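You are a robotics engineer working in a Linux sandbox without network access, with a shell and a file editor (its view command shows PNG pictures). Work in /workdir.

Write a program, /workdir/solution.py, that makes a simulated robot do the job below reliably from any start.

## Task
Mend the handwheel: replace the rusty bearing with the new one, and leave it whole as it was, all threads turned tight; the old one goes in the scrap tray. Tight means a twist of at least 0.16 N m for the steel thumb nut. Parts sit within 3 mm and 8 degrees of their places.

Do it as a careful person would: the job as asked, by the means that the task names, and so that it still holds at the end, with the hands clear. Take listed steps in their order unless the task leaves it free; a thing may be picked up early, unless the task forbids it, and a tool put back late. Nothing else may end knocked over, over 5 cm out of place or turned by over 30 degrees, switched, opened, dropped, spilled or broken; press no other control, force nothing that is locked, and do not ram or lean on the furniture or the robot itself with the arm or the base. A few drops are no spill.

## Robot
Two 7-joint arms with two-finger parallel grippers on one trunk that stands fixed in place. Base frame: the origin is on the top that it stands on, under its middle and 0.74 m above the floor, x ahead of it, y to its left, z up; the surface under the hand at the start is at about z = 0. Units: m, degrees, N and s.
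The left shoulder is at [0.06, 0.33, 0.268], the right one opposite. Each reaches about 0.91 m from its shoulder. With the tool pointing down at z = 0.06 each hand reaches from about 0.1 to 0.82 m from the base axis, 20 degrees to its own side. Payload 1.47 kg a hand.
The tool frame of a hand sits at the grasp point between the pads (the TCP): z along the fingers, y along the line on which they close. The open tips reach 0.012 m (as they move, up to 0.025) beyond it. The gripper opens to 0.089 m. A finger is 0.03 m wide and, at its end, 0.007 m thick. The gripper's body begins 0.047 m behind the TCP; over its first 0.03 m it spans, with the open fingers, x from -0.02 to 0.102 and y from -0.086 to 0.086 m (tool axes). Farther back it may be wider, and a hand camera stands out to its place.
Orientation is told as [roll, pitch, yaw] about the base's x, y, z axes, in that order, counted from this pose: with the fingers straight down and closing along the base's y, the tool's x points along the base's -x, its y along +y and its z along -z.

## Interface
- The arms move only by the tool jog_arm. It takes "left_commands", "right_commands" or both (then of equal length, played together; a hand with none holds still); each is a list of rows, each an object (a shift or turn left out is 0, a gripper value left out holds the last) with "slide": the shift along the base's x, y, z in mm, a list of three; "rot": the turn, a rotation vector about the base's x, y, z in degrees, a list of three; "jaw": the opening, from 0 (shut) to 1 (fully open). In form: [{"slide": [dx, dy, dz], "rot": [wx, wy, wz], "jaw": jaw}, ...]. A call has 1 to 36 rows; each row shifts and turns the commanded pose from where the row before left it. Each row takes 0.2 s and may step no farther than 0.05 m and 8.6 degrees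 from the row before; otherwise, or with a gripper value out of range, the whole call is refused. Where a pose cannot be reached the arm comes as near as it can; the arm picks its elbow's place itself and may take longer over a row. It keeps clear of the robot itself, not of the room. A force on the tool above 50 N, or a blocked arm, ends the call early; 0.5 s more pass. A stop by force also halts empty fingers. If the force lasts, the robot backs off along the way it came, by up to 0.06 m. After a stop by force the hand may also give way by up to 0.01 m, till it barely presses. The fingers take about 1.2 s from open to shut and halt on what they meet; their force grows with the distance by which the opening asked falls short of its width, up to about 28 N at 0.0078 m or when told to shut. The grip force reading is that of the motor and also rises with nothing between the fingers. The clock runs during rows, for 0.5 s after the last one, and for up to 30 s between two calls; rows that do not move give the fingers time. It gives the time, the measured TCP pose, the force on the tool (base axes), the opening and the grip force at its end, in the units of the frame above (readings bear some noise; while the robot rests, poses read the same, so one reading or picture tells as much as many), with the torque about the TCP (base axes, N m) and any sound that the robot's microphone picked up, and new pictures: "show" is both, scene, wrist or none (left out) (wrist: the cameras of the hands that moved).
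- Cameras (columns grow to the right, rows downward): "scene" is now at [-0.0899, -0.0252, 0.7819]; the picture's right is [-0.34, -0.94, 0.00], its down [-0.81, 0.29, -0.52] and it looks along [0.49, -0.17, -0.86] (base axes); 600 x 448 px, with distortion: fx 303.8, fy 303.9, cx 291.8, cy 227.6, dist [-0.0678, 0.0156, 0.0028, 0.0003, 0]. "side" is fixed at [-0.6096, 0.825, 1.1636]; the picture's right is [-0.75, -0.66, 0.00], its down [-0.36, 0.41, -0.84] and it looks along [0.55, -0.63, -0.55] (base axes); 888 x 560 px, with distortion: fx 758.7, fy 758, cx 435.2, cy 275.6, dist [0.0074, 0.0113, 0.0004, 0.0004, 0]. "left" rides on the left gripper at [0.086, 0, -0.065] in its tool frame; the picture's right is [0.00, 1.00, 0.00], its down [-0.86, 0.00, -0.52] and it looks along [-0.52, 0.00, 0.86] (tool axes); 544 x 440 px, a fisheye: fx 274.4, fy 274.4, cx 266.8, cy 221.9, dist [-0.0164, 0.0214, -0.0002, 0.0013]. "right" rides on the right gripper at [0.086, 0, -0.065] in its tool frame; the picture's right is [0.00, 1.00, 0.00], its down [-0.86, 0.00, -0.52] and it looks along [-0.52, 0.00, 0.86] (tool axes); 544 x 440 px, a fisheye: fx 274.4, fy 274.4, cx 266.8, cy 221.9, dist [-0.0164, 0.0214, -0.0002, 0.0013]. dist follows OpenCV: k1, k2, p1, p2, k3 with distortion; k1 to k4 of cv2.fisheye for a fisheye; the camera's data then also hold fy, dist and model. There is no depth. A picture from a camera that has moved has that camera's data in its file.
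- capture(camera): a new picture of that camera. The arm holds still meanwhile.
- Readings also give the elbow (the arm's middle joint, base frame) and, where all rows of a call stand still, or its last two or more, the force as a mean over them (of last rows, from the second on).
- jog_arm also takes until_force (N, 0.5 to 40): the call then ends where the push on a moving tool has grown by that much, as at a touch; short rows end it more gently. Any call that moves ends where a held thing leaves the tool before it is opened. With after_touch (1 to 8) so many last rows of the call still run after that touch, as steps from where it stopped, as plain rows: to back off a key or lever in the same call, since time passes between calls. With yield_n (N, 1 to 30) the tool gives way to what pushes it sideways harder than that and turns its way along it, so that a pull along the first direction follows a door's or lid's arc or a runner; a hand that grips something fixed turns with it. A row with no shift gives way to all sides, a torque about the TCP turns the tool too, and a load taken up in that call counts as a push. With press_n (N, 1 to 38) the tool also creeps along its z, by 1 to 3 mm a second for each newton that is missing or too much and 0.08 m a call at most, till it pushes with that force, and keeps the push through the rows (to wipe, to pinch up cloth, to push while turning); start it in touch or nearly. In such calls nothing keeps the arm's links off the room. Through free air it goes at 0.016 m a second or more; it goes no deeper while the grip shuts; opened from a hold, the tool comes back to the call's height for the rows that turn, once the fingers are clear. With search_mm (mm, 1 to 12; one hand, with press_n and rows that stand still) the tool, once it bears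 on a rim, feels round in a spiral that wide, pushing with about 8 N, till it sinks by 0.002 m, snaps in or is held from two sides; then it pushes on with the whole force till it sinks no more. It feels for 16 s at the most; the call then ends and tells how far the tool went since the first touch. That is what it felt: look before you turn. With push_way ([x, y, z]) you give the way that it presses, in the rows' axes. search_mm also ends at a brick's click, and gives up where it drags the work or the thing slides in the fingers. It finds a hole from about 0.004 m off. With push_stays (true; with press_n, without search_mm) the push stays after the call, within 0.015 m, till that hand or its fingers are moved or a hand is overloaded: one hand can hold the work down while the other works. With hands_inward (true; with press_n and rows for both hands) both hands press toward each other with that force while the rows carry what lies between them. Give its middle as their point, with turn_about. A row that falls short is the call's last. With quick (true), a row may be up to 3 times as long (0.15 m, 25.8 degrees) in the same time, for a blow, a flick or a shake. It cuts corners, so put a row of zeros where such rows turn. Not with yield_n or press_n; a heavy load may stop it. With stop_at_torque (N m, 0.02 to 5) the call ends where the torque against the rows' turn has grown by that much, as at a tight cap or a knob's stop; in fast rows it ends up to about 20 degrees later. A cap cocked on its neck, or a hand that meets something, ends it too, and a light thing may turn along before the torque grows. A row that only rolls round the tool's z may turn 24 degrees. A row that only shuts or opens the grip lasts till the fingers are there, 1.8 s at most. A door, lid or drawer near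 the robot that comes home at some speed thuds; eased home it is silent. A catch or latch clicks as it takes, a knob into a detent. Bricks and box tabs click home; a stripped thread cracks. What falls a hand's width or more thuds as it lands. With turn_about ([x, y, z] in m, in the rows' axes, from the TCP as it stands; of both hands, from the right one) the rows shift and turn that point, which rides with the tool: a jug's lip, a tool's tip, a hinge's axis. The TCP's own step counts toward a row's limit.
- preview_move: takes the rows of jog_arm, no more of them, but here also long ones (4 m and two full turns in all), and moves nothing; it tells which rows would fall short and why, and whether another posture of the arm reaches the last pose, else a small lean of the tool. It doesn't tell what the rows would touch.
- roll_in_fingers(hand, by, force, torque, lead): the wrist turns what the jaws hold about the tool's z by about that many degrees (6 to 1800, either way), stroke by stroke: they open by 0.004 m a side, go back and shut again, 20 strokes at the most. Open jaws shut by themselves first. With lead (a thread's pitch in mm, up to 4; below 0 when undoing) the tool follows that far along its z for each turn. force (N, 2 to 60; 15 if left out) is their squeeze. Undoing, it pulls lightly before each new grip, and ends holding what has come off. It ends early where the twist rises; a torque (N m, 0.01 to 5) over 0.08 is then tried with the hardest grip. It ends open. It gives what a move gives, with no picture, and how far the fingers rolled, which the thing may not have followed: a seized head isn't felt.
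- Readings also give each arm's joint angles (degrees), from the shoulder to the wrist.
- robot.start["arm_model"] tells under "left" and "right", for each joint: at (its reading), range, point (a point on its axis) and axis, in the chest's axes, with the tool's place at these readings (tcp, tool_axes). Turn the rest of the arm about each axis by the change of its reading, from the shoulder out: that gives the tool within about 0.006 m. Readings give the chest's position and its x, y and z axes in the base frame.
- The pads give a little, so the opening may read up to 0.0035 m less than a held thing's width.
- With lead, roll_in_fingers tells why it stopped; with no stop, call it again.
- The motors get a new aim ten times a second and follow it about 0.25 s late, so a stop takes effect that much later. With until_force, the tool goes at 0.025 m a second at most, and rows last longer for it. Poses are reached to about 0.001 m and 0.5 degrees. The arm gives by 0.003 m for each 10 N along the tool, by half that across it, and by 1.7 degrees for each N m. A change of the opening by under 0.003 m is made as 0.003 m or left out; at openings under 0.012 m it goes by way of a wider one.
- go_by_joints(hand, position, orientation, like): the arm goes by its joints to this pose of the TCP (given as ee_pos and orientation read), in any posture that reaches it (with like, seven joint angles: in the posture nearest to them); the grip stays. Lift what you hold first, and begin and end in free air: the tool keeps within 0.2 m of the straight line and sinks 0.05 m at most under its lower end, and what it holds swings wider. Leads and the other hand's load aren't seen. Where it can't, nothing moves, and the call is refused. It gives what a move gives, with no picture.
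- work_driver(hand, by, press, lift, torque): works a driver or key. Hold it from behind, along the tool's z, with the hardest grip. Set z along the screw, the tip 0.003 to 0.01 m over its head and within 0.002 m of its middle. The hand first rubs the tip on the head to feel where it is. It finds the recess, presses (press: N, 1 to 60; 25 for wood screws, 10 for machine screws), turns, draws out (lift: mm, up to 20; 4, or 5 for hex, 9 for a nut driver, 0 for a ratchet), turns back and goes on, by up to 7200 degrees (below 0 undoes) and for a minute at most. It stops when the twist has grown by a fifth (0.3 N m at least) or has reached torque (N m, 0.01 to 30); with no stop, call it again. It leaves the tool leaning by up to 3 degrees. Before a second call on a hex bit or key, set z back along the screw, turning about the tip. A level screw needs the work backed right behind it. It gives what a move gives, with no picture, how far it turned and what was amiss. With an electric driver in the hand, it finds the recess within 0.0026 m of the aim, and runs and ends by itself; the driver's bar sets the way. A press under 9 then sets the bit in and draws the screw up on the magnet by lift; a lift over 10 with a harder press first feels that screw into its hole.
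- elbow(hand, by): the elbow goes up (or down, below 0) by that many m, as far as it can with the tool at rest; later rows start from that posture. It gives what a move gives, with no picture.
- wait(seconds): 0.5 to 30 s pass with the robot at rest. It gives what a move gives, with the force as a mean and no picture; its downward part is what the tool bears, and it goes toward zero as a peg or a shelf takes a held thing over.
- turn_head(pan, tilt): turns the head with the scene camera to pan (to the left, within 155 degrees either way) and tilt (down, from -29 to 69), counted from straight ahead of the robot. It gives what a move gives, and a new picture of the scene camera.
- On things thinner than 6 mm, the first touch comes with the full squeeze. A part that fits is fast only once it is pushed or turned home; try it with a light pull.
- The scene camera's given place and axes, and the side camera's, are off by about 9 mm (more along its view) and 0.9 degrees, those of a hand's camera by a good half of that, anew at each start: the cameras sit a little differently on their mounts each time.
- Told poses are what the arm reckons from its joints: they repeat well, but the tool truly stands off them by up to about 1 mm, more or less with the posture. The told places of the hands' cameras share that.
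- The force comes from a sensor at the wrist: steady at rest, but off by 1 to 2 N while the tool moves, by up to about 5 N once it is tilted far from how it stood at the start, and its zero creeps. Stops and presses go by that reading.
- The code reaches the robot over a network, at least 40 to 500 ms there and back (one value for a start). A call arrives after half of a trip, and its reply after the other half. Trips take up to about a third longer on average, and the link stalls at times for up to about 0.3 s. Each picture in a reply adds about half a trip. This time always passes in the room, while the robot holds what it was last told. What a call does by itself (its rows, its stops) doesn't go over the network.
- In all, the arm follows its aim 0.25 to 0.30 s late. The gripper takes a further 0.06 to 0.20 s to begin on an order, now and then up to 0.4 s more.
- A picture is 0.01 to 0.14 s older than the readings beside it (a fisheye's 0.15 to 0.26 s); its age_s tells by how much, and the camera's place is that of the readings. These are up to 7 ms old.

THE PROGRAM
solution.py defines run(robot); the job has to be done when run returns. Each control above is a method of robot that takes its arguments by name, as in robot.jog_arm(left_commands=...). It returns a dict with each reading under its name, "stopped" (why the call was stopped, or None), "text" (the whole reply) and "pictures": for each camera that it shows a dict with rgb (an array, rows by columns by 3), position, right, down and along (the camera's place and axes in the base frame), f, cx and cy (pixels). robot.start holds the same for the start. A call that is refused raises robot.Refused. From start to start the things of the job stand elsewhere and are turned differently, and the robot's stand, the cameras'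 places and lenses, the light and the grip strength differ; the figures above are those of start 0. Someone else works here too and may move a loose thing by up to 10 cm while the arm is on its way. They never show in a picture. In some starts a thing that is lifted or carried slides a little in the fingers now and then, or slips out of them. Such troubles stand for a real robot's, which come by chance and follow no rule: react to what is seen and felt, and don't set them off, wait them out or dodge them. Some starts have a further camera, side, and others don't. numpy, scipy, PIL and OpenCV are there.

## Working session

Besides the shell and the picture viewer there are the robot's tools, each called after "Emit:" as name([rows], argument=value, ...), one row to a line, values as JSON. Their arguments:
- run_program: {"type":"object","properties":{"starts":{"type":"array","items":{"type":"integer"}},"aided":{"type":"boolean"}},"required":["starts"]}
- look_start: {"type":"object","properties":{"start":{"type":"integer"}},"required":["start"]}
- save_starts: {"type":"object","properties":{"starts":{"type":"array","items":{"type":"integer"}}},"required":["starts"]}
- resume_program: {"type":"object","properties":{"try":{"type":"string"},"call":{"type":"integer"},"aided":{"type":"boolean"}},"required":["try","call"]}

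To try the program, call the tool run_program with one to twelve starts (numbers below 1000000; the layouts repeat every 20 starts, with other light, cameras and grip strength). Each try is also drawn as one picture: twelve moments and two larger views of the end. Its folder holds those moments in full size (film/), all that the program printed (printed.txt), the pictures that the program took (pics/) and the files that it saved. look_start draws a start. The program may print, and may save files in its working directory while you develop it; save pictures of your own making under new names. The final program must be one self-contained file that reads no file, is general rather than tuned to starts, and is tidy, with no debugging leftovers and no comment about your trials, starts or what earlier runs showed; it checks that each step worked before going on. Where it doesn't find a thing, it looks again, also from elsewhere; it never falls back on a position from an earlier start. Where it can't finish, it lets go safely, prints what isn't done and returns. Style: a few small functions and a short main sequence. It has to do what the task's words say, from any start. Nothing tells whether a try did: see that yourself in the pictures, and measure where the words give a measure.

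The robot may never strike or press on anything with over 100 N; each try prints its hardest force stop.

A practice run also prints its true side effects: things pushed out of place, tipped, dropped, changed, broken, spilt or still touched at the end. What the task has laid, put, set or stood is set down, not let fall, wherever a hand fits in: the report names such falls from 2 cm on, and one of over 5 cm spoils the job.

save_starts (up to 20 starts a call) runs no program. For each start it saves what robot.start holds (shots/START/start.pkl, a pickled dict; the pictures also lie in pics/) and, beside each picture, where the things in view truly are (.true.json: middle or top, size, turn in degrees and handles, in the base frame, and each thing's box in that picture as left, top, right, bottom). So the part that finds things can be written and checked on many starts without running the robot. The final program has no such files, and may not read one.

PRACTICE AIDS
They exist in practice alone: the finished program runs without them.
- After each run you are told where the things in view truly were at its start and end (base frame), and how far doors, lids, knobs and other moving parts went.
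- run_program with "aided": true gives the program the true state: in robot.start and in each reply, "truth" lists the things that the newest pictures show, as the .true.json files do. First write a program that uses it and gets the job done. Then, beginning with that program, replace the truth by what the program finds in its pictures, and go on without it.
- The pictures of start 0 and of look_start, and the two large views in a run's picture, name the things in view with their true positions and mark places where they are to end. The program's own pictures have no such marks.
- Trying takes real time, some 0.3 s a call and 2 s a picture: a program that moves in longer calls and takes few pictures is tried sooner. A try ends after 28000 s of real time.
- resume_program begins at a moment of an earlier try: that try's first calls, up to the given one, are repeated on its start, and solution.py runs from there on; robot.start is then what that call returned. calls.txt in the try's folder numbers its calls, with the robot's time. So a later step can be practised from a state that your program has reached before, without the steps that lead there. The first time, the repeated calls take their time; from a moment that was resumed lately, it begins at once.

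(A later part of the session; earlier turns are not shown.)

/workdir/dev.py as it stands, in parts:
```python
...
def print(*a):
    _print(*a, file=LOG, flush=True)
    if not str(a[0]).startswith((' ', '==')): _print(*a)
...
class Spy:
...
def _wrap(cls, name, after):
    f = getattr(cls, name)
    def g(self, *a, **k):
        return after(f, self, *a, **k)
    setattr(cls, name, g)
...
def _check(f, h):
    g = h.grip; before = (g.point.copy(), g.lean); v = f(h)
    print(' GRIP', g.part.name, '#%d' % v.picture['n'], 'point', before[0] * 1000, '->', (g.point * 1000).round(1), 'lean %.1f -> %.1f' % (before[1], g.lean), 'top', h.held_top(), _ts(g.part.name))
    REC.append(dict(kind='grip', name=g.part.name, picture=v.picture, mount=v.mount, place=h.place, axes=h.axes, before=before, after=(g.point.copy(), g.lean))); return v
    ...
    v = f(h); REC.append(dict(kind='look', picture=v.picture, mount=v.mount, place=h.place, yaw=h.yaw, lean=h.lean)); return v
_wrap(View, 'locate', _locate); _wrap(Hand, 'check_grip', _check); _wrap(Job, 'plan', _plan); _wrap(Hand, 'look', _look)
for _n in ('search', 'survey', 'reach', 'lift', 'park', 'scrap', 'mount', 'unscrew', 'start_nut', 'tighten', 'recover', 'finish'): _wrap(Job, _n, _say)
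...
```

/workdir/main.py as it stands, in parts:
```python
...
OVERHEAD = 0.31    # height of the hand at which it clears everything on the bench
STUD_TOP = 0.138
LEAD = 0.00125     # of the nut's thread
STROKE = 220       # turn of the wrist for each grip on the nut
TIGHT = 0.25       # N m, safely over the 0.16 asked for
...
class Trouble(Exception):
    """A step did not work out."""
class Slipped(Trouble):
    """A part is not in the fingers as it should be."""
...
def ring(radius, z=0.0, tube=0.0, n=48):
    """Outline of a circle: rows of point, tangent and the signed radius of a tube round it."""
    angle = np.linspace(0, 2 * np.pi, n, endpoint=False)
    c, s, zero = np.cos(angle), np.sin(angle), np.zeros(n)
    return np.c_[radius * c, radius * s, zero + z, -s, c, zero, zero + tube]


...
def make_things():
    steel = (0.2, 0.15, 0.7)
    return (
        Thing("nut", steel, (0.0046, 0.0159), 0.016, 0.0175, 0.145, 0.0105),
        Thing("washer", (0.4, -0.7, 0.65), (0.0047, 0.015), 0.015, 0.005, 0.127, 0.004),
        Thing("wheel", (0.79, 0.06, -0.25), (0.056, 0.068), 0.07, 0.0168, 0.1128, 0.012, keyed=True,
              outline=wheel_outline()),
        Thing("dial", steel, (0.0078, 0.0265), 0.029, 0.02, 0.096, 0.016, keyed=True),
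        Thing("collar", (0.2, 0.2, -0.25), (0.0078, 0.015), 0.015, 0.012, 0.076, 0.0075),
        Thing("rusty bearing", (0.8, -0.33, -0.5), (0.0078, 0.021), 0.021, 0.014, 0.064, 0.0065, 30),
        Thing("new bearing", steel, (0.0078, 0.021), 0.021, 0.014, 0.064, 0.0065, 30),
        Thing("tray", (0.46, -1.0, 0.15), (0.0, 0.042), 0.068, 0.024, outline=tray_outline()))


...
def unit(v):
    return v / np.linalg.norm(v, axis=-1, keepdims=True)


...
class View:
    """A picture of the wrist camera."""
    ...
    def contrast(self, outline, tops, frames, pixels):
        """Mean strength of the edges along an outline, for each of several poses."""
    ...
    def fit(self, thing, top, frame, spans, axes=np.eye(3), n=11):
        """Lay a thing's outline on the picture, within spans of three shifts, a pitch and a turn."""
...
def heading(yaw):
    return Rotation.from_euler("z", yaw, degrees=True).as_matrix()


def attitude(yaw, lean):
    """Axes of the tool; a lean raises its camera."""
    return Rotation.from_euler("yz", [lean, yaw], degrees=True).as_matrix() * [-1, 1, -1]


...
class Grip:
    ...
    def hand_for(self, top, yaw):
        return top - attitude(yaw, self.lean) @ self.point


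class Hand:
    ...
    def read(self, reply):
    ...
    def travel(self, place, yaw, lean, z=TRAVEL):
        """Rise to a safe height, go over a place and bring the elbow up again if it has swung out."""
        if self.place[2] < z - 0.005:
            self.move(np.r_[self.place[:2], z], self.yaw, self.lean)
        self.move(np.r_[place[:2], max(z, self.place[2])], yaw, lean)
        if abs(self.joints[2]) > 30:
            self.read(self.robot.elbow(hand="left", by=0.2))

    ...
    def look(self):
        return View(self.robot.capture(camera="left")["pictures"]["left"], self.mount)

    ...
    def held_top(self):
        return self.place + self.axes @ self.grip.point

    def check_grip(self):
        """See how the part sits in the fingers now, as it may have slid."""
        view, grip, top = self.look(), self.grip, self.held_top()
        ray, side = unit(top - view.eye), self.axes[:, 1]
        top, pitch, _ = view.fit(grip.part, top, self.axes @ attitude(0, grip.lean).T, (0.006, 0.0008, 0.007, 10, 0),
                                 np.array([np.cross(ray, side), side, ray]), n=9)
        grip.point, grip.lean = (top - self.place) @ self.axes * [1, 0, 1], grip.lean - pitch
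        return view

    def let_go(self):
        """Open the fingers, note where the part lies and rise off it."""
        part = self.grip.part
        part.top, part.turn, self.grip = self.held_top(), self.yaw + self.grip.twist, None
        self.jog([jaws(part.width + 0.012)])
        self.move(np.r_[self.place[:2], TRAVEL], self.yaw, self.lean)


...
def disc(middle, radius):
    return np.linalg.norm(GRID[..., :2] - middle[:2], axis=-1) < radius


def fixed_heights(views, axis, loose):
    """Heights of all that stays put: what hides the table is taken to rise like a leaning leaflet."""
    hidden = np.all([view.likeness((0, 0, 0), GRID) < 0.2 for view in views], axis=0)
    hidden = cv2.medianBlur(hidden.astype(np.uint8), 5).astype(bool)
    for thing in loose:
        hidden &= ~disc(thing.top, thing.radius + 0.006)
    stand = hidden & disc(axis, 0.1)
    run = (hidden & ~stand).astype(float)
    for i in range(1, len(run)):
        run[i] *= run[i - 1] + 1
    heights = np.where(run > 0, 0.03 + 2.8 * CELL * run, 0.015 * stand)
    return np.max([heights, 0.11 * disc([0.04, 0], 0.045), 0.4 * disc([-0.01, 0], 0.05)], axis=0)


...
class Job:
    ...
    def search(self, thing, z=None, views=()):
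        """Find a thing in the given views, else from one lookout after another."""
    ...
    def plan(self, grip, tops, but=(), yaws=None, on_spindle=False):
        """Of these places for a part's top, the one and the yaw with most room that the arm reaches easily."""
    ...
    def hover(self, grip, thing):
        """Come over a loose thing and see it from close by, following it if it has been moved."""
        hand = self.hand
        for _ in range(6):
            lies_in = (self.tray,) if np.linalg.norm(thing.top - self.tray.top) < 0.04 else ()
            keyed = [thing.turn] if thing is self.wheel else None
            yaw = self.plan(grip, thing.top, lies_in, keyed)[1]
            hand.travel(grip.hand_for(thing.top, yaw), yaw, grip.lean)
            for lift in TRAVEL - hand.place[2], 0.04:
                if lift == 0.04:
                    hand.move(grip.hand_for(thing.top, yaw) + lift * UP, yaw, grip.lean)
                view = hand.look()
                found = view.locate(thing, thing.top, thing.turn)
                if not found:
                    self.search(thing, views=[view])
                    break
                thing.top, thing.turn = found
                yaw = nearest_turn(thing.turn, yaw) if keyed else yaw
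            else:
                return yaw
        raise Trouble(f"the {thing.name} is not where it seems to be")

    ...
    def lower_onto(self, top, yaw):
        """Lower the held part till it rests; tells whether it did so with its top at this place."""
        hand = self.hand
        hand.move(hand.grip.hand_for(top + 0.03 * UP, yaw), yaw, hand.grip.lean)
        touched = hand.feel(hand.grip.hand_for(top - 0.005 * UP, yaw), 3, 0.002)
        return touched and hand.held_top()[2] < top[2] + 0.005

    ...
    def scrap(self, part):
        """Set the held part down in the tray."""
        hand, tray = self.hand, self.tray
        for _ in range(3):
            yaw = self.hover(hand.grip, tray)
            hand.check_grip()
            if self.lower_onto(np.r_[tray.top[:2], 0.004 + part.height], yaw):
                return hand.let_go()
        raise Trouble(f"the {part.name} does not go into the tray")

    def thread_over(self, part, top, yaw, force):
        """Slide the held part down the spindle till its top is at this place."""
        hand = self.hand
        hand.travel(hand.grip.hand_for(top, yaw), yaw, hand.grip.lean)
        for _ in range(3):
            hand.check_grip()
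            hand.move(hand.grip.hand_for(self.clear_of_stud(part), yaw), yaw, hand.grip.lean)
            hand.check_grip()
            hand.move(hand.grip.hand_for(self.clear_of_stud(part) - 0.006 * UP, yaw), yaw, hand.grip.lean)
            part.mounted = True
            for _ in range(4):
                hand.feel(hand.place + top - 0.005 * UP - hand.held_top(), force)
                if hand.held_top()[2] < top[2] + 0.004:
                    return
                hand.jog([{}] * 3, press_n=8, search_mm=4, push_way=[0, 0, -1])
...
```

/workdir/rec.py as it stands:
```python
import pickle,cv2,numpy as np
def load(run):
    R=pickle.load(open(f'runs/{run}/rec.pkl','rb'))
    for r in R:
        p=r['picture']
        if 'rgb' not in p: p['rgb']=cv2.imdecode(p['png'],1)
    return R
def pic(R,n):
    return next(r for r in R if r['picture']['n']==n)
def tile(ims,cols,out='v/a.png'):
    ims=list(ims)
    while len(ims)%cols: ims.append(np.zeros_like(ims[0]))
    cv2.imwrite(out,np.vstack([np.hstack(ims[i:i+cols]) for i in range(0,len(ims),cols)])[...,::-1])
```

View /workdir/v/a.png

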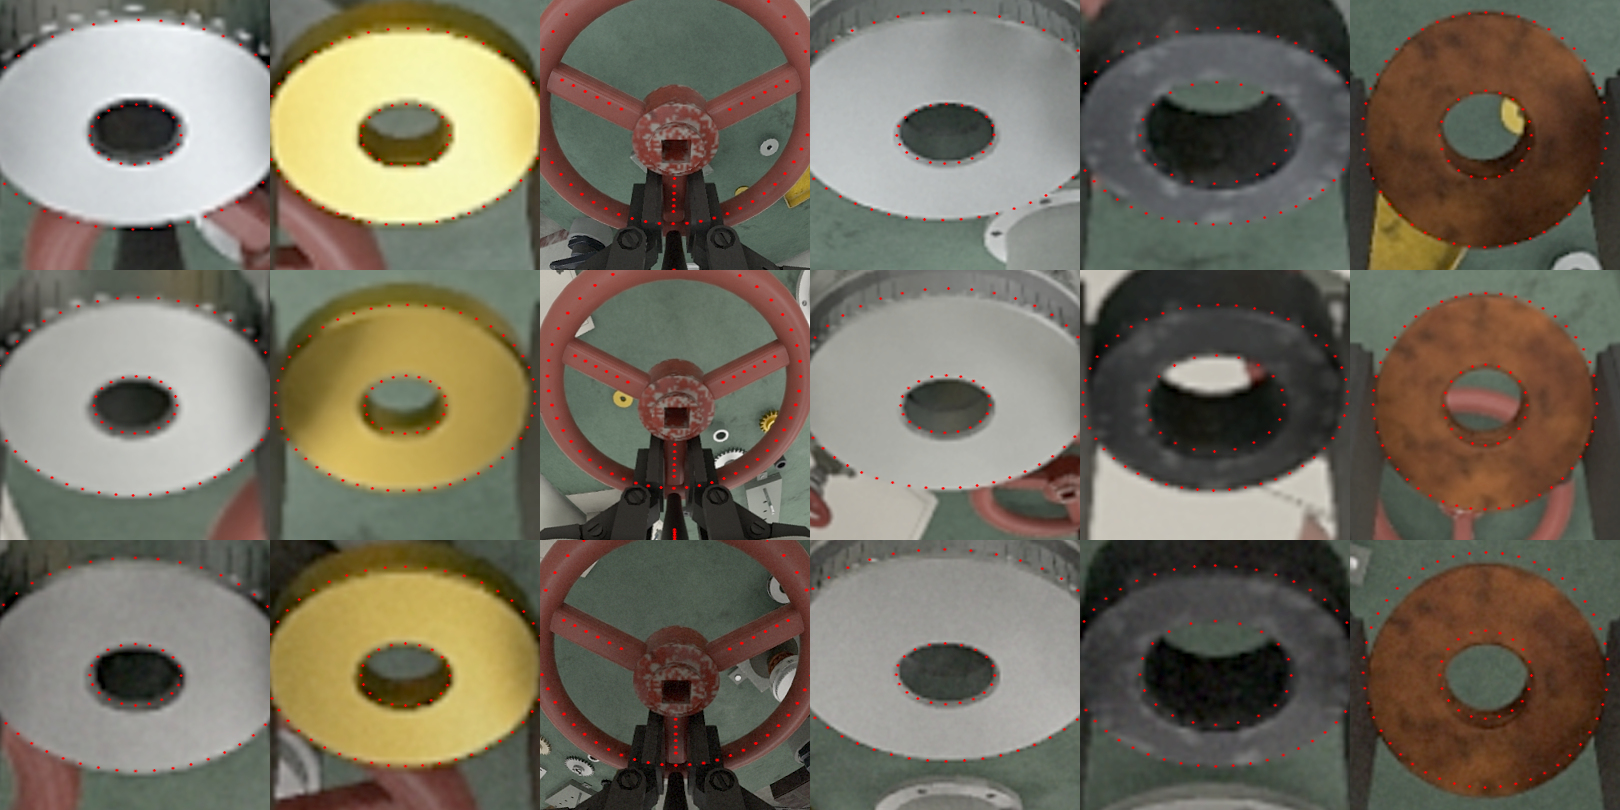

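```bash
cd /workdir && cat > t8.py <<'E'
from rec import *
from main import *
import sys
from dataclasses import replace
T={t.name:t for t in make_things()}
res={}
for run in sys.argv[1:]:
  for r in load(run):
    if r['kind']!='grip' or r['name']=='wheel': continue
    th=T[r['name']]; p=r['picture']; pt,lean=r['before']; v=View(p,r['mount'])
    top=r['place']+r['axes']@pt; fr=r['axes']@attitude(0,lean).T
    ray,side=unit(top-v.eye),r['axes'][:,1]; ax=np.array([np.cross(ray,side),side,ray])
    out=[]
    for r0 in th.face[::-1]:
        best=None
        for rad in r0+np.arange(-0.0014,0.0012,0.0001):
            t2=replace(th,outline=ring(rad)); 
            q=v.fit(t2,top,fr,(0.003,0.001,0,0,0),ax,n=7)[0]; sc=v.contrast(t2.outline,q[None],fr[None],1)[0]
            if best is None or sc>best[0]: best=(sc,rad,(ax@(q-top))[:2])
        out.append('r %.1f sc %.1f d %s'%(best[1]*1000,best[0],(best[2]*1000).round(1)))
    res.setdefault(th.name,[]).append(out)
for k,v in res.items():
    print(k,T[k].face)
    for o in v: print('   ',*o)
E
python3 t8.py 011_start16 011_start3 011_start5
```

```text
nut (0.0046, 0.0159)
    r 15.4 sc 12.6 d [-0.3  0.1] r 5.0 sc 14.8 d [-0.2 -0. ]
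    r 15.4 sc 10.1 d [ 0.5 -0.2] r 4.9 sc 12.3 d [ 0.5 -0.2]
    r 15.4 sc 8.7 d [0.5 0. ] r 4.9 sc 10.5 d [0.6 0.2]
washer (0.0047, 0.015)
    r 14.6 sc 13.8 d [0.1 0. ] r 5.1 sc 14.2 d [ 0.1 -0. ]
    r 14.5 sc 7.0 d [ 0.3 -0.2] r 5.1 sc 8.9 d [ 0.3 -0.3]
    r 14.5 sc 10.1 d [ 0.2 -0.2] r 5.2 sc 11.5 d [ 0.3 -0.1]
dial (0.0078, 0.0265)
    r 25.7 sc 8.5 d [0.2 0.3] r 7.7 sc 11.2 d [-0.3  0.3]
    r 25.9 sc 8.4 d [0.7 0.5] r 8.2 sc 10.1 d [1.  0.3]
    r 25.4 sc 9.1 d [0.3 0.2] r 7.7 sc 9.7 d [-0.2  0.2]
collar (0.0078, 0.015)
    r 14.5 sc 5.6 d [0.2 0.4] r 8.4 sc 6.7 d [0.3 0.5]
    r 14.8 sc 7.3 d [0.3 0. ] r 8.2 sc 6.2 d [0.6 0.2]
    r 14.4 sc 5.0 d [ 0.5 -0. ] r 8.1 sc 5.8 d [0.6 0.2]
rusty bearing (0.0078, 0.021)
    r 20.9 sc 5.4 d [ 0.2 -0.1] r 6.4 sc 6.7 d [-1.7 -0.3]
    r 20.8 sc 5.0 d [ 0.4 -0.1] r 6.5 sc 5.4 d [-1.2 -0.3]
    r 20.6 sc 5.0 d [2.2 0.2] r 6.4 sc 5.6 d [0.1 0.2]
```

```bash
cd /workdir && python3 - <<'E'
s=open('main.py').read()
def rep(a,b):
    global s
    assert s.count(a)==1,(s.count(a),a)
    s=s.replace(a,b)
rep('(0.0046, 0.0159)','(0.005, 0.0154)'); rep('(0.0047, 0.015)','(0.0051, 0.0145)'); rep('(0.0078, 0.0265)','(0.008, 0.0255)')
rep('(0.0078, 0.015)','(0.0082, 0.0145)'); rep('-0.5), (0.0078, 0.021)','-0.5), (0.008, 0.0207)'); rep('steel, (0.0078, 0.021)','steel, (0.008, 0.0205)')
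rep('(0.0, 0.042), 0.068','(0.022, 0.042), 0.068')
rep('''0.11 * disc([0.04, 0], 0.045), 0.4 * disc([-0.01, 0], 0.05)]''','''0.1 * disc([0.03, 0], 0.047), 0.1 * disc([-0.06, 0], 0.06), 0.4 * disc([-0.025, 0], 0.03)]''')
rep('''        view, grip, top = self.look(), self.grip, self.held_top()
        ray, side = unit(top - view.eye), self.axes[:, 1]
        top, pitch, _ = view.fit(grip.part, top, self.axes @ attitude(0, grip.lean).T, (0.006, 0.0008, 0.007, 10, 0),
                                 np.array([np.cross(ray, side), side, ray]), n=9)
        grip.point, grip.lean = (top - self.place) @ self.axes * [1, 0, 1], grip.lean - pitch
        return view
''','''        view, grip, expected = self.look(), self.grip, self.held_top()
        ray, side = unit(expected - view.eye), self.axes[:, 1]
        axes = np.array([np.cross(ray, side), side, ray])
        spans = (0.006, 0.0008, 0.007, 0 if grip.lean > 20 else 10, 0)
        top, pitch, _ = view.fit(grip.part, expected, self.axes @ attitude(0, grip.lean).T, spans, axes, n=9)
        if np.linalg.norm(axes @ (top - expected) / [0.001, 0.002, 0.003]) > 1 or abs(pitch) > 3:
            grip.point, grip.lean = (top - self.place) @ self.axes * [1, 0, 1], grip.lean - pitch
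        return view
''')
rep('''        hand, tray = self.hand, self.tray
        for _ in range(3):
            yaw = self.hover(hand.grip, tray)
            hand.check_grip()
            if self.lower_onto(np.r_[tray.top[:2], 0.004 + part.height], yaw):
                return hand.let_go()
        raise Trouble(f"the {part.name} does not go into the tray")
''','''        hand, tray = self.hand, self.tray
        for _ in range(3):
            yaw = self.plan(hand.grip, tray.top, [tray])[1]
            hand.travel(tray.top + heading(yaw) @ [0.1, 0, 0], yaw, hand.grip.lean)
            self.search(tray, views=[hand.check_grip()])
            top, yaw = self.plan(hand.grip, np.r_[tray.top[:2], TRAY_FLOOR + part.height], [tray])
            hand.travel(hand.grip.hand_for(top, yaw), yaw, hand.grip.lean)
            if self.lower_onto(top, yaw):
                hand.let_go()
                return self.check_scrapped(part)
        raise Trouble(f"the {part.name} does not go into the tray")

    def check_scrapped(self, part):
        views = [self.hand.look()]
        self.search(self.tray, views=views)
        self.search(part, TRAY_FLOOR + part.height, views)
        if not self.in_tray(part):
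            raise Slipped(f"the {part.name} lies outside the tray")

    def in_tray(self, part):
        return np.all(abs((part.top - self.tray.top) @ heading(self.tray.turn))[:2] < [0.04, 0.03])
''')
rep('''STUD_TOP = 0.138
''','''STUD_TOP = 0.138
TRAY_FLOOR = 0.004
''')
rep('''            lies_in = (self.tray,) if np.linalg.norm(thing.top - self.tray.top) < 0.04 else ()
''','''            lies_in = [self.tray] if self.in_tray(thing) else []
''')
open('main.py','w').write(s)
d=open('dev.py').read()
d=d.replace("g = h.grip; before = (g.point.copy(), g.lean); v = f(h)\n","g = h.grip; before = (g.point.copy(), g.lean); v = f(h); ft = (FIT[0][0] - h.place) @ h.axes\n")
d=d.replace("'->', (g.point * 1000).round(1),","'fit', (ft * 1000).round(1), round(FIT[0][1], 1), 'SLID' if np.any(before[0] != g.point) else '',").replace("'point', before[0] * 1000,","'point', (before[0] * 1000).round(1),")
d=d.replace("_wrap(View, 'locate'","FIT = [None]\ndef _fit(f, v, *a, **k):\n    FIT[0] = f(v, *a, **k); return FIT[0]\n_wrap(View, 'fit', _fit); _wrap(View, 'locate'")
open('dev.py','w').write(d)
E
cat main.py dev.py > solution.py; python3 -c "import solution"; rm -f log.txt
```

```text
(no output)
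```

Emit:
run_program(starts=[0,3,5,12,16,18], aided=true)

```text
start 0: the program ran to its end; ended at 650 s after 350 calls; force stops 0; side effects: none; picture: runs/012_start0/film.png
truly, at the start (base frame, m): new bearing middle [0.209, -0.346, 0.007], turned 44.0 degrees; graduated dial middle [0.282, -0.13, 0.086], turned -90.0 degrees; red handwheel middle [0.282, -0.13, 0.13], turned -90.0 degrees; brass washer middle [0.282, -0.13, 0.125], turned -90.0 degrees; steel thumb nut middle [0.282, -0.13, 0.136], turned -90.0 degrees; rusty bearing middle [0.282, -0.13, 0.057], turned -90.0 degrees; scrap tray top [0.452, -0.32, 0.004], turned 90.0 degrees; scrap tray middle [0.452, -0.32, 0.012], turned -90.0 degrees; handwheel leaflet middle [0.617, -0.058, 0.133], turned -91.0 degrees
truly, at the end (base frame, m): new bearing middle [0.282, -0.13, 0.057], turned 42.0 degrees; graduated dial middle [0.282, -0.13, 0.086], turned -90.0 degrees; red handwheel middle [0.282, -0.13, 0.13], turned -89.0 degrees; brass washer middle [0.282, -0.13, 0.125], turned -91.0 degrees; steel thumb nut middle [0.282, -0.13, 0.136], turned -61.0 degrees; rusty bearing middle [0.452, -0.32, 0.011], turned 20.0 degrees; scrap tray top [0.452, -0.32, 0.004], turned 90.0 degrees; scrap tray middle [0.452, -0.32, 0.012], turned -90.0 degrees; handwheel leaflet middle [0.617, -0.058, 0.133], turned -91.0 degrees

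start 3: the program ran to its end; ended at 752 s after 330 calls; force stops 0; side effects: none; picture: runs/012_start3/film.png
truly, at the start (base frame, m): new bearing middle [0.267, 0.02, 0.007], turned -111.0 degrees; graduated dial middle [0.232, 0.12, 0.086], turned -90.0 degrees; red handwheel middle [0.232, 0.12, 0.13], turned -90.0 degrees; brass washer middle [0.232, 0.12, 0.125], turned -90.0 degrees; steel thumb nut middle [0.232, 0.12, 0.136], turned -90.0 degrees; rusty bearing middle [0.232, 0.12, 0.057], turned -90.0 degrees; scrap tray top [0.171, -0.125, 0.004], turned -2.0 degrees; handwheel leaflet middle [0.473, 0.061, 0.133], turned -95.0 degrees; scrap tray middle [0.171, -0.125, 0.012], turned 178.0 degrees
truly, at the end (base frame, m): new bearing middle [0.232, 0.12, 0.057], turned -106.0 degrees; graduated dial middle [0.232, 0.12, 0.086], turned -94.0 degrees; red handwheel middle [0.232, 0.12, 0.13], turned -90.0 degrees; brass washer middle [0.233, 0.12, 0.125], turned -92.0 degrees; steel thumb nut middle [0.232, 0.12, 0.136], turned -44.0 degrees; rusty bearing middle [0.171, -0.124, 0.011], turned -71.0 degrees; scrap tray top [0.171, -0.125, 0.004], turned -2.0 degrees; handwheel leaflet middle [0.473, 0.061, 0.133], turned -95.0 degrees; scrap tray middle [0.171, -0.125, 0.012], turned 178.0 degrees

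start 5: the program ran to its end; ended at 674 s after 356 calls; force stops 0; side effects: none; picture: runs/012_start5/film.png
truly, at the start (base frame, m): new bearing middle [0.297, -0.096, 0.007], turned 38.0 degrees; graduated dial middle [0.232, -0.03, 0.086], turned -90.0 degrees; red handwheel middle [0.232, -0.03, 0.13], turned -90.0 degrees; brass washer middle [0.232, -0.03, 0.125], turned -90.0 degrees; steel thumb nut middle [0.232, -0.03, 0.136], turned -90.0 degrees; scrap tray top [0.402, -0.22, 0.004], turned 90.0 degrees; handwheel leaflet middle [0.573, -0.137, 0.133], turned -91.0 degrees; scrap tray middle [0.402, -0.22, 0.012], turned -90.0 degrees
truly, at the end (base frame, m): new bearing middle [0.232, -0.03, 0.057], turned 3.0 degrees; graduated dial middle [0.232, -0.03, 0.086], turned -90.0 degrees; red handwheel middle [0.232, -0.03, 0.13], turned -90.0 degrees; brass washer middle [0.232, -0.03, 0.125], turned -75.0 degrees; steel thumb nut middle [0.232, -0.03, 0.136], turned -55.0 degrees; rusty bearing middle [0.401, -0.219, 0.011], turned 22.0 degrees; scrap tray top [0.402, -0.22, 0.004], turned 90.0 degrees; scrap tray middle [0.402, -0.22, 0.012], turned -90.0 degrees; handwheel leaflet middle [0.573, -0.137, 0.133], turned -91.0 degrees

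start 12: the program ran to its end; ended at 57 s after 21 calls; force stops 0; side effects: none; picture: runs/012_start12/film.png
truly, at the start (base frame, m): new bearing middle [0.037, -0.175, 0.007], turned -126.0 degrees; graduated dial middle [0.132, 0.02, 0.086], turned -90.0 degrees; red handwheel middle [0.132, 0.02, 0.13], turned -90.0 degrees; brass washer middle [0.132, 0.02, 0.125], turned -90.0 degrees; steel thumb nut middle [0.132, 0.02, 0.136], turned -90.0 degrees; rusty bearing middle [0.132, 0.02, 0.057], turned -90.0 degrees; scrap tray top [0.302, -0.17, 0.004], turned 90.0 degrees; handwheel leaflet middle [0.474, 0.006, 0.133], turned -87.0 degrees; scrap tray middle [0.302, -0.17, 0.012], turned -90.0 degrees
truly, at the end (base frame, m): new bearing middle [0.037, -0.175, 0.007], turned -126.0 degrees; graduated dial middle [0.132, 0.02, 0.086], turned -90.0 degrees; red handwheel middle [0.132, 0.02, 0.13], turned -90.0 degrees; brass washer middle [0.132, 0.02, 0.125], turned -90.0 degrees; steel thumb nut middle [0.132, 0.02, 0.136], turned -90.0 degrees; rusty bearing middle [0.132, 0.02, 0.057], turned -90.0 degrees; scrap tray top [0.302, -0.17, 0.004], turned 90.0 degrees; scrap tray middle [0.302, -0.17, 0.012], turned -90.0 degrees; handwheel leaflet middle [0.474, 0.006, 0.133], turned -87.0 degrees
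Stopped: the hand finds no room for the nut. Not done: take off the nut, take off the washer, take off the wheel, take off the dial, take off the collar, scrap the rusty bearing, put on the new bearing, put on the collar, put on the dial, put on the wheel, put on the washer, start the nut, tighten the nut.

start 16: the program ran to its end; ended at 412 s after 228 calls; force stops 0; side effects: none; picture: runs/012_start16/film.png
truly, at the start (base frame, m): new bearing middle [0.228, -0.106, 0.007], turned 142.0 degrees; graduated dial middle [0.282, 0.07, 0.086], turned -90.0 degrees; red handwheel middle [0.282, 0.07, 0.13], turned -90.0 degrees; brass washer middle [0.282, 0.07, 0.125], turned -90.0 degrees; steel thumb nut middle [0.282, 0.07, 0.136], turned -90.0 degrees; scrap tray top [0.452, -0.12, 0.004], turned 90.0 degrees; handwheel leaflet middle [0.595, 0.181, 0.133], turned -82.0 degrees; scrap tray middle [0.452, -0.12, 0.012], turned -90.0 degrees
truly, at the end (base frame, m): new bearing middle [0.282, 0.07, 0.057], turned -77.0 degrees; black collar middle [0.412, 0.135, 0.015], turned 174.0 degrees; graduated dial middle [0.181, 0.01, 0.01], turned -65.0 degrees; red handwheel middle [0.381, 0.211, 0.034], turned -6.0 degrees; brass washer middle [0.34, -0.07, 0.003], turned -111.0 degrees; steel thumb nut middle [0.42, 0.01, 0.009], turned -150.0 degrees; rusty bearing middle [0.455, -0.119, 0.011], turned -61.0 degrees; scrap tray top [0.454, -0.12, 0.004], turned 89.0 degrees; scrap tray middle [0.454, -0.12, 0.012], turned -91.0 degrees
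the collar slipped out of the fingers
Stopped: the collar is nowhere to be seen. Not done: put on the collar, put on the dial, put on the wheel, put on the washer, start the nut, tighten the nut.

start 18: the program ran to its end; ended at 746 s after 365 calls; force stops 0; side effects: none; picture: runs/012_start18/film.png
truly, at the start (base frame, m): new bearing middle [0.324, -0.06, 0.007], turned 106.0 degrees; graduated dial middle [0.232, -0.13, 0.086], turned -90.0 degrees; red handwheel middle [0.232, -0.13, 0.13], turned -90.0 degrees; brass washer middle [0.232, -0.13, 0.125], turned -90.0 degrees; steel thumb nut middle [0.232, -0.13, 0.136], turned -90.0 degrees; rusty bearing middle [0.232, -0.13, 0.057], turned -90.0 degrees; scrap tray top [0.31, -0.261, 0.004], turned -78.0 degrees; handwheel leaflet middle [0.533, -0.059, 0.133], turned -88.0 degrees; scrap tray middle [0.31, -0.261, 0.012], turned 102.0 degrees; short spacer middle [0.282, 0.245, 0.012], turned -90.0 degrees
truly, at the end (base frame, m): new bearing middle [0.232, -0.13, 0.057], turned 77.0 degrees; graduated dial middle [0.232, -0.13, 0.086], turned -89.0 degrees; red handwheel middle [0.232, -0.13, 0.13], turned -90.0 degrees; brass washer middle [0.232, -0.131, 0.125], turned -61.0 degrees; steel thumb nut middle [0.232, -0.13, 0.136], turned -59.0 degrees; rusty bearing middle [0.311, -0.261, 0.011], turned 153.0 degrees; scrap tray top [0.31, -0.261, 0.004], turned -78.0 degrees; scrap tray middle [0.31, -0.261, 0.012], turned 102.0 degrees; handwheel leaflet middle [0.533, -0.059, 0.133], turned -88.0 degrees
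the fingers missed the washer
```

```bash
cd /workdir; sed -n '/== scrap/,$p' runs/012_start16/log.txt | cut -c1-215 | sed 's/ J\[[^]]*\]//'
```

```text
== scrap rusty bearing
 PLAN rusty bearing [ 0.452  -0.1165  0.024 ] yaw 71 swing -60 0.2s
  #160 306s jog9  p[0.4845, -0.0222, 0.2105] o[0.0, 30.3, 71.4] F[-0.6, 0.1, -1.7] Mz0.05 g0.0413 
 GRIP rusty bearing #161 point [ 3.9 -0.  18.3] fit [ 4.5 -0.1 17.4] 0.0  lean 29.9 -> 29.9 top [ 0.4805 -0.0341  0.1967] TRUE [0.48, -0.034, 0.19] yaw -59.0 tilt 0 z [0.182, 0.197]
== search tray
 LOCATE tray #161 [ 0.4525 -0.115   0.024 ] -> (array([ 0.4519, -0.1196,  0.024 ]), -89.7, 0.79) TRUE [0.452, -0.12, 0.012] yaw -90.0 tilt 0 z [0.0, 0.024]
 PLAN rusty bearing [ 0.4519 -0.1196  0.018 ] yaw 71 swing -60 1.1s
  #163 309s jog5  p[0.4556, -0.1074, 0.2105] o[0.1, 30.2, 70.9] F[-0.8, -0.4, -1.7] Mz0.05 g0.0413 
  #164 310s jog6  p[0.4563, -0.1076, 0.0618] o[-0.2, 29.6, 71.1] F[-0.8, -0.5, -1.6] Mz0.06 g0.0413 
  #165 314s jog18 until_force=3 p[0.457, -0.1079, 0.0323] o[-0.1, 29.6, 71.1] F[-0.9, -0.1, 0.3] Mz0.07 g0.0413 stopped in row 18 (left hand): TOUCH; the commanded pose now lies on 
  #166 316s jog1  jaw0.054 p[0.4565, -0.1081, 0.0323] o[-0.1, 29.6, 71.1] F[-2.6, -0.2, 0.3] Mz0.03 g0.0538 
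  #167 318s jog7  p[0.4565, -0.1077, 0.2103] o[-0.1, 29.6, 71.2] F[-0.5, -0.1, -0.5] Mz0.05 g0.0538 
== search tray
 LOCATE tray #168 [ 0.455 -0.12   0.024] -> (array([ 0.4542, -0.1195,  0.024 ]), -90.5, 0.71) TRUE [0.454, -0.12, 0.012] yaw -91.0 tilt 0 z [0.0, 0.024]
== search rusty bearing  
 LOCATE rusty bearing #168 [ 0.455 -0.12   0.018] -> (array([ 0.4549, -0.119 ,  0.018 ]), 30.6, 0.96) TRUE [0.455, -0.119, 0.011] yaw -61.0 tilt 0 z [0.004, 0.018]
== reach new bearing 
  #169 320s jog1  jaw0.058 p[0.4564, -0.1078, 0.21] o[-0.1, 29.6, 71.2] F[-0.5, 0.0, -0.6] Mz0.05 g0.0576 
 PLAN new bearing [ 0.2306 -0.1051  0.014 ] yaw 81 swing -30 0.2s
  #171 322s jog9  p[0.2321, -0.0931, 0.2097] o[0.0, 30.1, 81.2] F[-0.6, -0.3, -0.2] Mz0.04 g0.0576 
 LOCATE new bearing #172 [ 0.2306 -0.1051  0.014 ] -> (array([ 0.2284, -0.1063,  0.014 ]), 0.0, 1.0) TRUE [0.228, -0.106, 0.007] yaw 142.0 tilt 0 z [0.0, 0.014]
  #173 325s jog6  p[0.2306, -0.0942, 0.0679] o[0.3, 30.0, 81.7] F[-0.7, -0.3, 0.0] Mz0.06 g0.0576 
 LOCATE new bearing #174 [ 0.2284 -0.1063  0.014 ] -> (array([ 0.2285, -0.1062,  0.014 ]), 0.0, 0.95) TRUE [0.228, -0.106, 0.007] yaw 142.0 tilt 0 z [0.0, 0.014]
  #175 326s jog2  p[0.2303, -0.0946, 0.0474] o[-0.3, 30.0, 81.5] F[-0.5, -0.4, 0.1] Mz0.03 g0.0576 
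  #176 327s jog3 until_force=5 p[0.23, -0.0951, 0.0331] o[-0.3, 29.9, 81.5] F[-0.7, -0.4, -0.1] Mz0.06 g0.0576 
  #177 328s jog2 until_force=4 p[0.23, -0.0939, 0.0289] o[-0.3, 30.0, 81.4] F[-0.9, -0.2, -0.1] Mz0.07 g0.0576 
  #178 330s jog1  jaw0.000 p[0.2299, -0.0948, 0.0288] o[-0.4, 29.9, 81.4] F[-0.5, 0.1, 0.4] Mz0.08 g0.0419 
== lift new bearing
  #179 332s jog8  p[0.2307, -0.0945, 0.2097] o[0.2, 29.9, 81.3] F[-0.6, -0.6, -1.3] Mz0.04 g0.0419 
== mount new bearing
 PLAN new bearing [0.282  0.0698 0.064 ] yaw 220 swing 90 0.2s
  #181 337s jog19  p[0.2731, 0.062, 0.2099] o[-0.1, 29.7, -139.6] F[-0.4, 0.2, -0.6] Mz-0.03 g0.0419 
  #182 338s elb0 by=0.2 p[0.2732, 0.0622, 0.2096] o[-0.2, 29.7, -139.7] F[-0.3, 0.3, -0.7] Mz-0.03 g0.0419 left hand out of reach, approached as far as the arm can: row 1
 GRIP new bearing #183 point [ 2.6 -0.  18.5] fit [ 3.5 -0.  18.2] 0.0  lean 29.9 -> 29.9 top [0.2819 0.0696 0.1948] TRUE [0.282, 0.07, 0.188] yaw -79.0 tilt 0 z [0.181, 0.195]
  #184 340s jog3  p[0.2732, 0.062, 0.1789] o[0.1, 30.0, -139.5] F[-0.4, 0.4, -0.5] Mz-0.03 g0.0419 
 GRIP new bearing #185 point [ 2.6 -0.  18.5] fit [ 3.3 -0.6 18.5] 0.0  lean 29.9 -> 29.9 top [0.282  0.0694 0.1641] TRUE [0.282, 0.07, 0.157] yaw -79.0 tilt 0 z [0.15, 0.164]
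  #186 341s jog2  p[0.2739, 0.0627, 0.1733] o[0.1, 30.0, -139.4] F[-0.5, 0.1, -0.6] Mz-0.03 g0.0419 
  #187 347s jog34 until_force=7 p[0.2732, 0.062, 0.1015] o[0.1, 30.0, -139.4] F[-1.3, -0.5, -0.6] Mz-0.03 g0.0419 stopped in row 26 (left hand): TOUCH; the commanded pose now lies on
  #188 367s jog3 press_n=8 search_mm=4 p[0.2732, 0.0628, 0.0772] o[0.3, 31.5, -139.8] F[-0.3, -1.3, 7.1] Mz-0.01 g0.0419 the left tool went since the first touch: [0.0002, 0.0006, -0.
  #189 368s jog2 until_force=7 p[0.2729, 0.0629, 0.0768] o[0.3, 31.6, -139.9] F[-0.2, -2.3, 0.5] Mz-0.04 g0.0419 stopped in row 2 (left hand): TOUCH; the commanded pose now lies on th
  #190 369s jog1  jaw0.054 p[0.2728, 0.0657, 0.0767] o[0.2, 31.2, -139.6] F[-0.4, 0.3, 0.8] Mz-0.03 g0.0544 
  #191 371s jog6  p[0.2721, 0.0657, 0.2104] o[0.2, 31.1, -139.6] F[-0.2, 0.6, 0.8] Mz-0.04 g0.0544 
== reach collar 
  #192 372s jog1  jaw0.046 p[0.2722, 0.0656, 0.2103] o[-0.2, 31.5, -139.8] F[-0.2, 0.8, 1.0] Mz-0.06 g0.0464 
 PLAN collar [0.3799 0.0697 0.012 ] yaw 156 swing 15 0.3s
  #194 375s jog10  p[0.3806, 0.0703, 0.2095] o[0.3, -0.3, 155.9] F[-0.5, 0.1, -0.2] Mz0.01 g0.0464 
 LOCATE collar #195 [0.3799 0.0697 0.012 ] -> (array([0.3801, 0.0696, 0.012 ]), 25.1, 0.99) TRUE [0.38, 0.07, 0.006] yaw -66.0 tilt 0 z [0.0, 0.012]
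  #196 377s jog6  p[0.3799, 0.0693, 0.0696] o[-0.4, 0.0, 155.9] F[-0.6, 0.0, 0.1] Mz0.01 g0.0464 
 LOCATE collar #197 [0.3801 0.0696 0.012 ] -> None TRUE [0.439, 0.077, 0.006] yaw -90.0 tilt 0 z [0.0, 0.012]
== search collar
 LOCATE collar #197 [0.4025 0.0725 0.012 ] -> (array([0.4033, 0.0722, 0.012 ]), 25.1, 0.95) TRUE [0.439, 0.077, 0.006] yaw -90.0 tilt 0 z [0.0, 0.012]
 PLAN collar [0.4033 0.0722 0.012 ] yaw 143 swing 0 0.4s
  #199 379s jog6  p[0.3801, 0.0694, 0.2099] o[-0.1, -0.1, 155.9] F[-0.5, 0.2, -0.3] Mz0.01 g0.0464 
  #200 380s jog3  p[0.4032, 0.0728, 0.2103] o[0.2, 0.0, 143.1] F[-0.6, -0.2, 0.0] Mz0.01 g0.0464 
 LOCATE collar #201 [0.4033 0.0722 0.012 ] -> None TRUE [0.469, 0.08, 0.006] yaw -90.0 tilt 0 z [0.0, 0.012]
== search collar
 LOCATE collar #201 [0.47  0.08  0.012] -> (array([0.4689, 0.0797, 0.012 ]), 25.1, 0.99) TRUE [0.469, 0.08, 0.006] yaw -90.0 tilt 0 z [0.0, 0.012]
 PLAN collar [0.4689 0.0797 0.012 ] yaw 44 swing -105 0.4s
  #203 384s jog14  p[0.4701, 0.0784, 0.2099] o[0.0, 0.3, 43.4] F[-0.6, -0.1, -0.1] Mz0.01 g0.0464 
 LOCATE collar #204 [0.4689 0.0797 0.012 ] -> (array([0.4697, 0.0791, 0.012 ]), 25.1, 0.99) TRUE [0.469, 0.08, 0.006] yaw -90.0 tilt 0 z [0.0, 0.012]
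  #205 386s jog6  p[0.469, 0.0796, 0.0693] o[0.0, 0.0, 43.4] F[-0.5, -0.2, 0.0] Mz0.01 g0.0464 
 LOCATE collar #206 [0.4697 0.0791 0.012 ] -> (array([0.4686, 0.0782, 0.012 ]), 25.1, 0.99) TRUE [0.469, 0.08, 0.006] yaw -90.0 tilt 0 z [0.0, 0.012]
  #207 387s jog2  p[0.4682, 0.0778, 0.0488] o[-0.1, 0.0, 43.4] F[-0.5, 0.1, -0.1] Mz0.01 g0.0464 
  #208 388s jog3 until_force=5 p[0.469, 0.0778, 0.0349] o[0.0, 0.0, 43.4] F[-0.5, -0.2, 0.1] Mz0.01 g0.0464 
  #209 389s jog2 until_force=4 p[0.4689, 0.0788, 0.0294] o[0.0, 0.0, 43.4] F[-0.3, 0.3, -0.1] Mz0.01 g0.0464 
  #210 391s jog1  jaw0.000 p[0.4689, 0.0788, 0.0295] o[0.0, 0.0, 43.9] F[-0.3, 0.2, 0.0] Mz0.01 g0.0291 
== lift collar
  #211 392s jog8  p[0.468, 0.0792, 0.1708] o[-0.1, 0.0, 43.9] F[-0.7, 0.0, -0.7] Mz0.01 g0.0000 stopped in row 6 (left hand): the held thing left the tool
the collar slipped out of the fingers
  #212 394s jog1  jaw0.046 p[0.468, 0.0792, 0.1711] o[-0.1, 0.0, 43.9] F[-0.4, 0.1, 0.0] Mz0.01 g0.0461 
== recover collar
  #213 395s jog3  p[0.4673, 0.0791, 0.2094] o[-0.1, 0.0, 43.9] F[-0.4, -0.1, -0.6] Mz0.00 g0.0461 
  #214 397s jog8  p[0.2821, 0.0697, 0.2104] o[0.2, -0.2, 40.6] F[-0.1, 0.0, -0.5] Mz0.00 g0.0461 
 LOCATE collar #215 [0.282  0.0698 0.076 ] -> None TRUE [0.412, 0.135, 0.015] yaw 174.0 tilt 125 z [-0.004, 0.035]
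== search collar
  #216 399s jog5  p[0.2823, 0.0705, 0.3101] o[0.0, -0.1, 40.6] F[-0.4, -0.1, -0.2] Mz0.00 g0.0461 
  #217 401s jog5  p[0.3804, 0.0598, 0.3098] o[-0.1, 25.4, 49.6] F[-0.7, -0.1, -0.7] Mz0.05 g0.0461 
 LOCATE collar #218 [0.415 0.135 0.012] -> None TRUE [0.412, 0.135, 0.015] yaw 174.0 tilt 125 z [-0.004, 0.035]
  #219 403s jog6  p[0.3392, 0.1997, 0.31] o[-0.2, 24.7, 65.1] F[-0.7, -0.3, -0.5] Mz0.04 g0.0461 
 LOCATE collar #220 [0.415 0.135 0.012] -> None TRUE [0.412, 0.135, 0.015] yaw 174.0 tilt 125 z [-0.004, 0.035]
  #221 405s jog8  p[0.2996, 0.0, 0.3098] o[0.3, 25.0, 36.1] F[-0.8, -0.2, -1.3] Mz0.03 g0.0461 
 LOCATE collar #222 [0.415 0.135 0.012] -> None TRUE [0.412, 0.135, 0.015] yaw 174.0 tilt 125 z [-0.004, 0.035]
  #223 408s jog6  p[0.3006, -0.12, 0.3096] o[0.1, 25.1, 28.0] F[-0.7, 0.0, -1.1] Mz0.03 g0.0461 
 LOCATE collar #224 [-0.005  -0.0375  0.012 ] -> None 
  #225 409s jog5  p[0.2001, -0.1395, 0.3106] o[-0.3, 24.8, 16.8] F[-0.7, 0.0, -1.2] Mz0.02 g0.0461 
 LOCATE collar #226 [ 0.04  -0.01   0.012] -> None 
Stopped: the collar is nowhere to be seen. Not done: put on the collar, put on the dial, put on the wheel, put on the washer, start the nut, tighten the nut.
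== finish
  #227 411s jog1  jaw0.058 p[0.2004, -0.1394, 0.3104] o[-0.3, 24.8, 16.8] F[-0.7, 0.1, -1.2] Mz0.03 g0.0579 
  #228 412s jog2  p[0.2004, -0.1394, 0.3104] o[-0.3, 24.8, 16.8] F[-0.5, 0.0, -1.2] Mz0.03 g0.0579 
```

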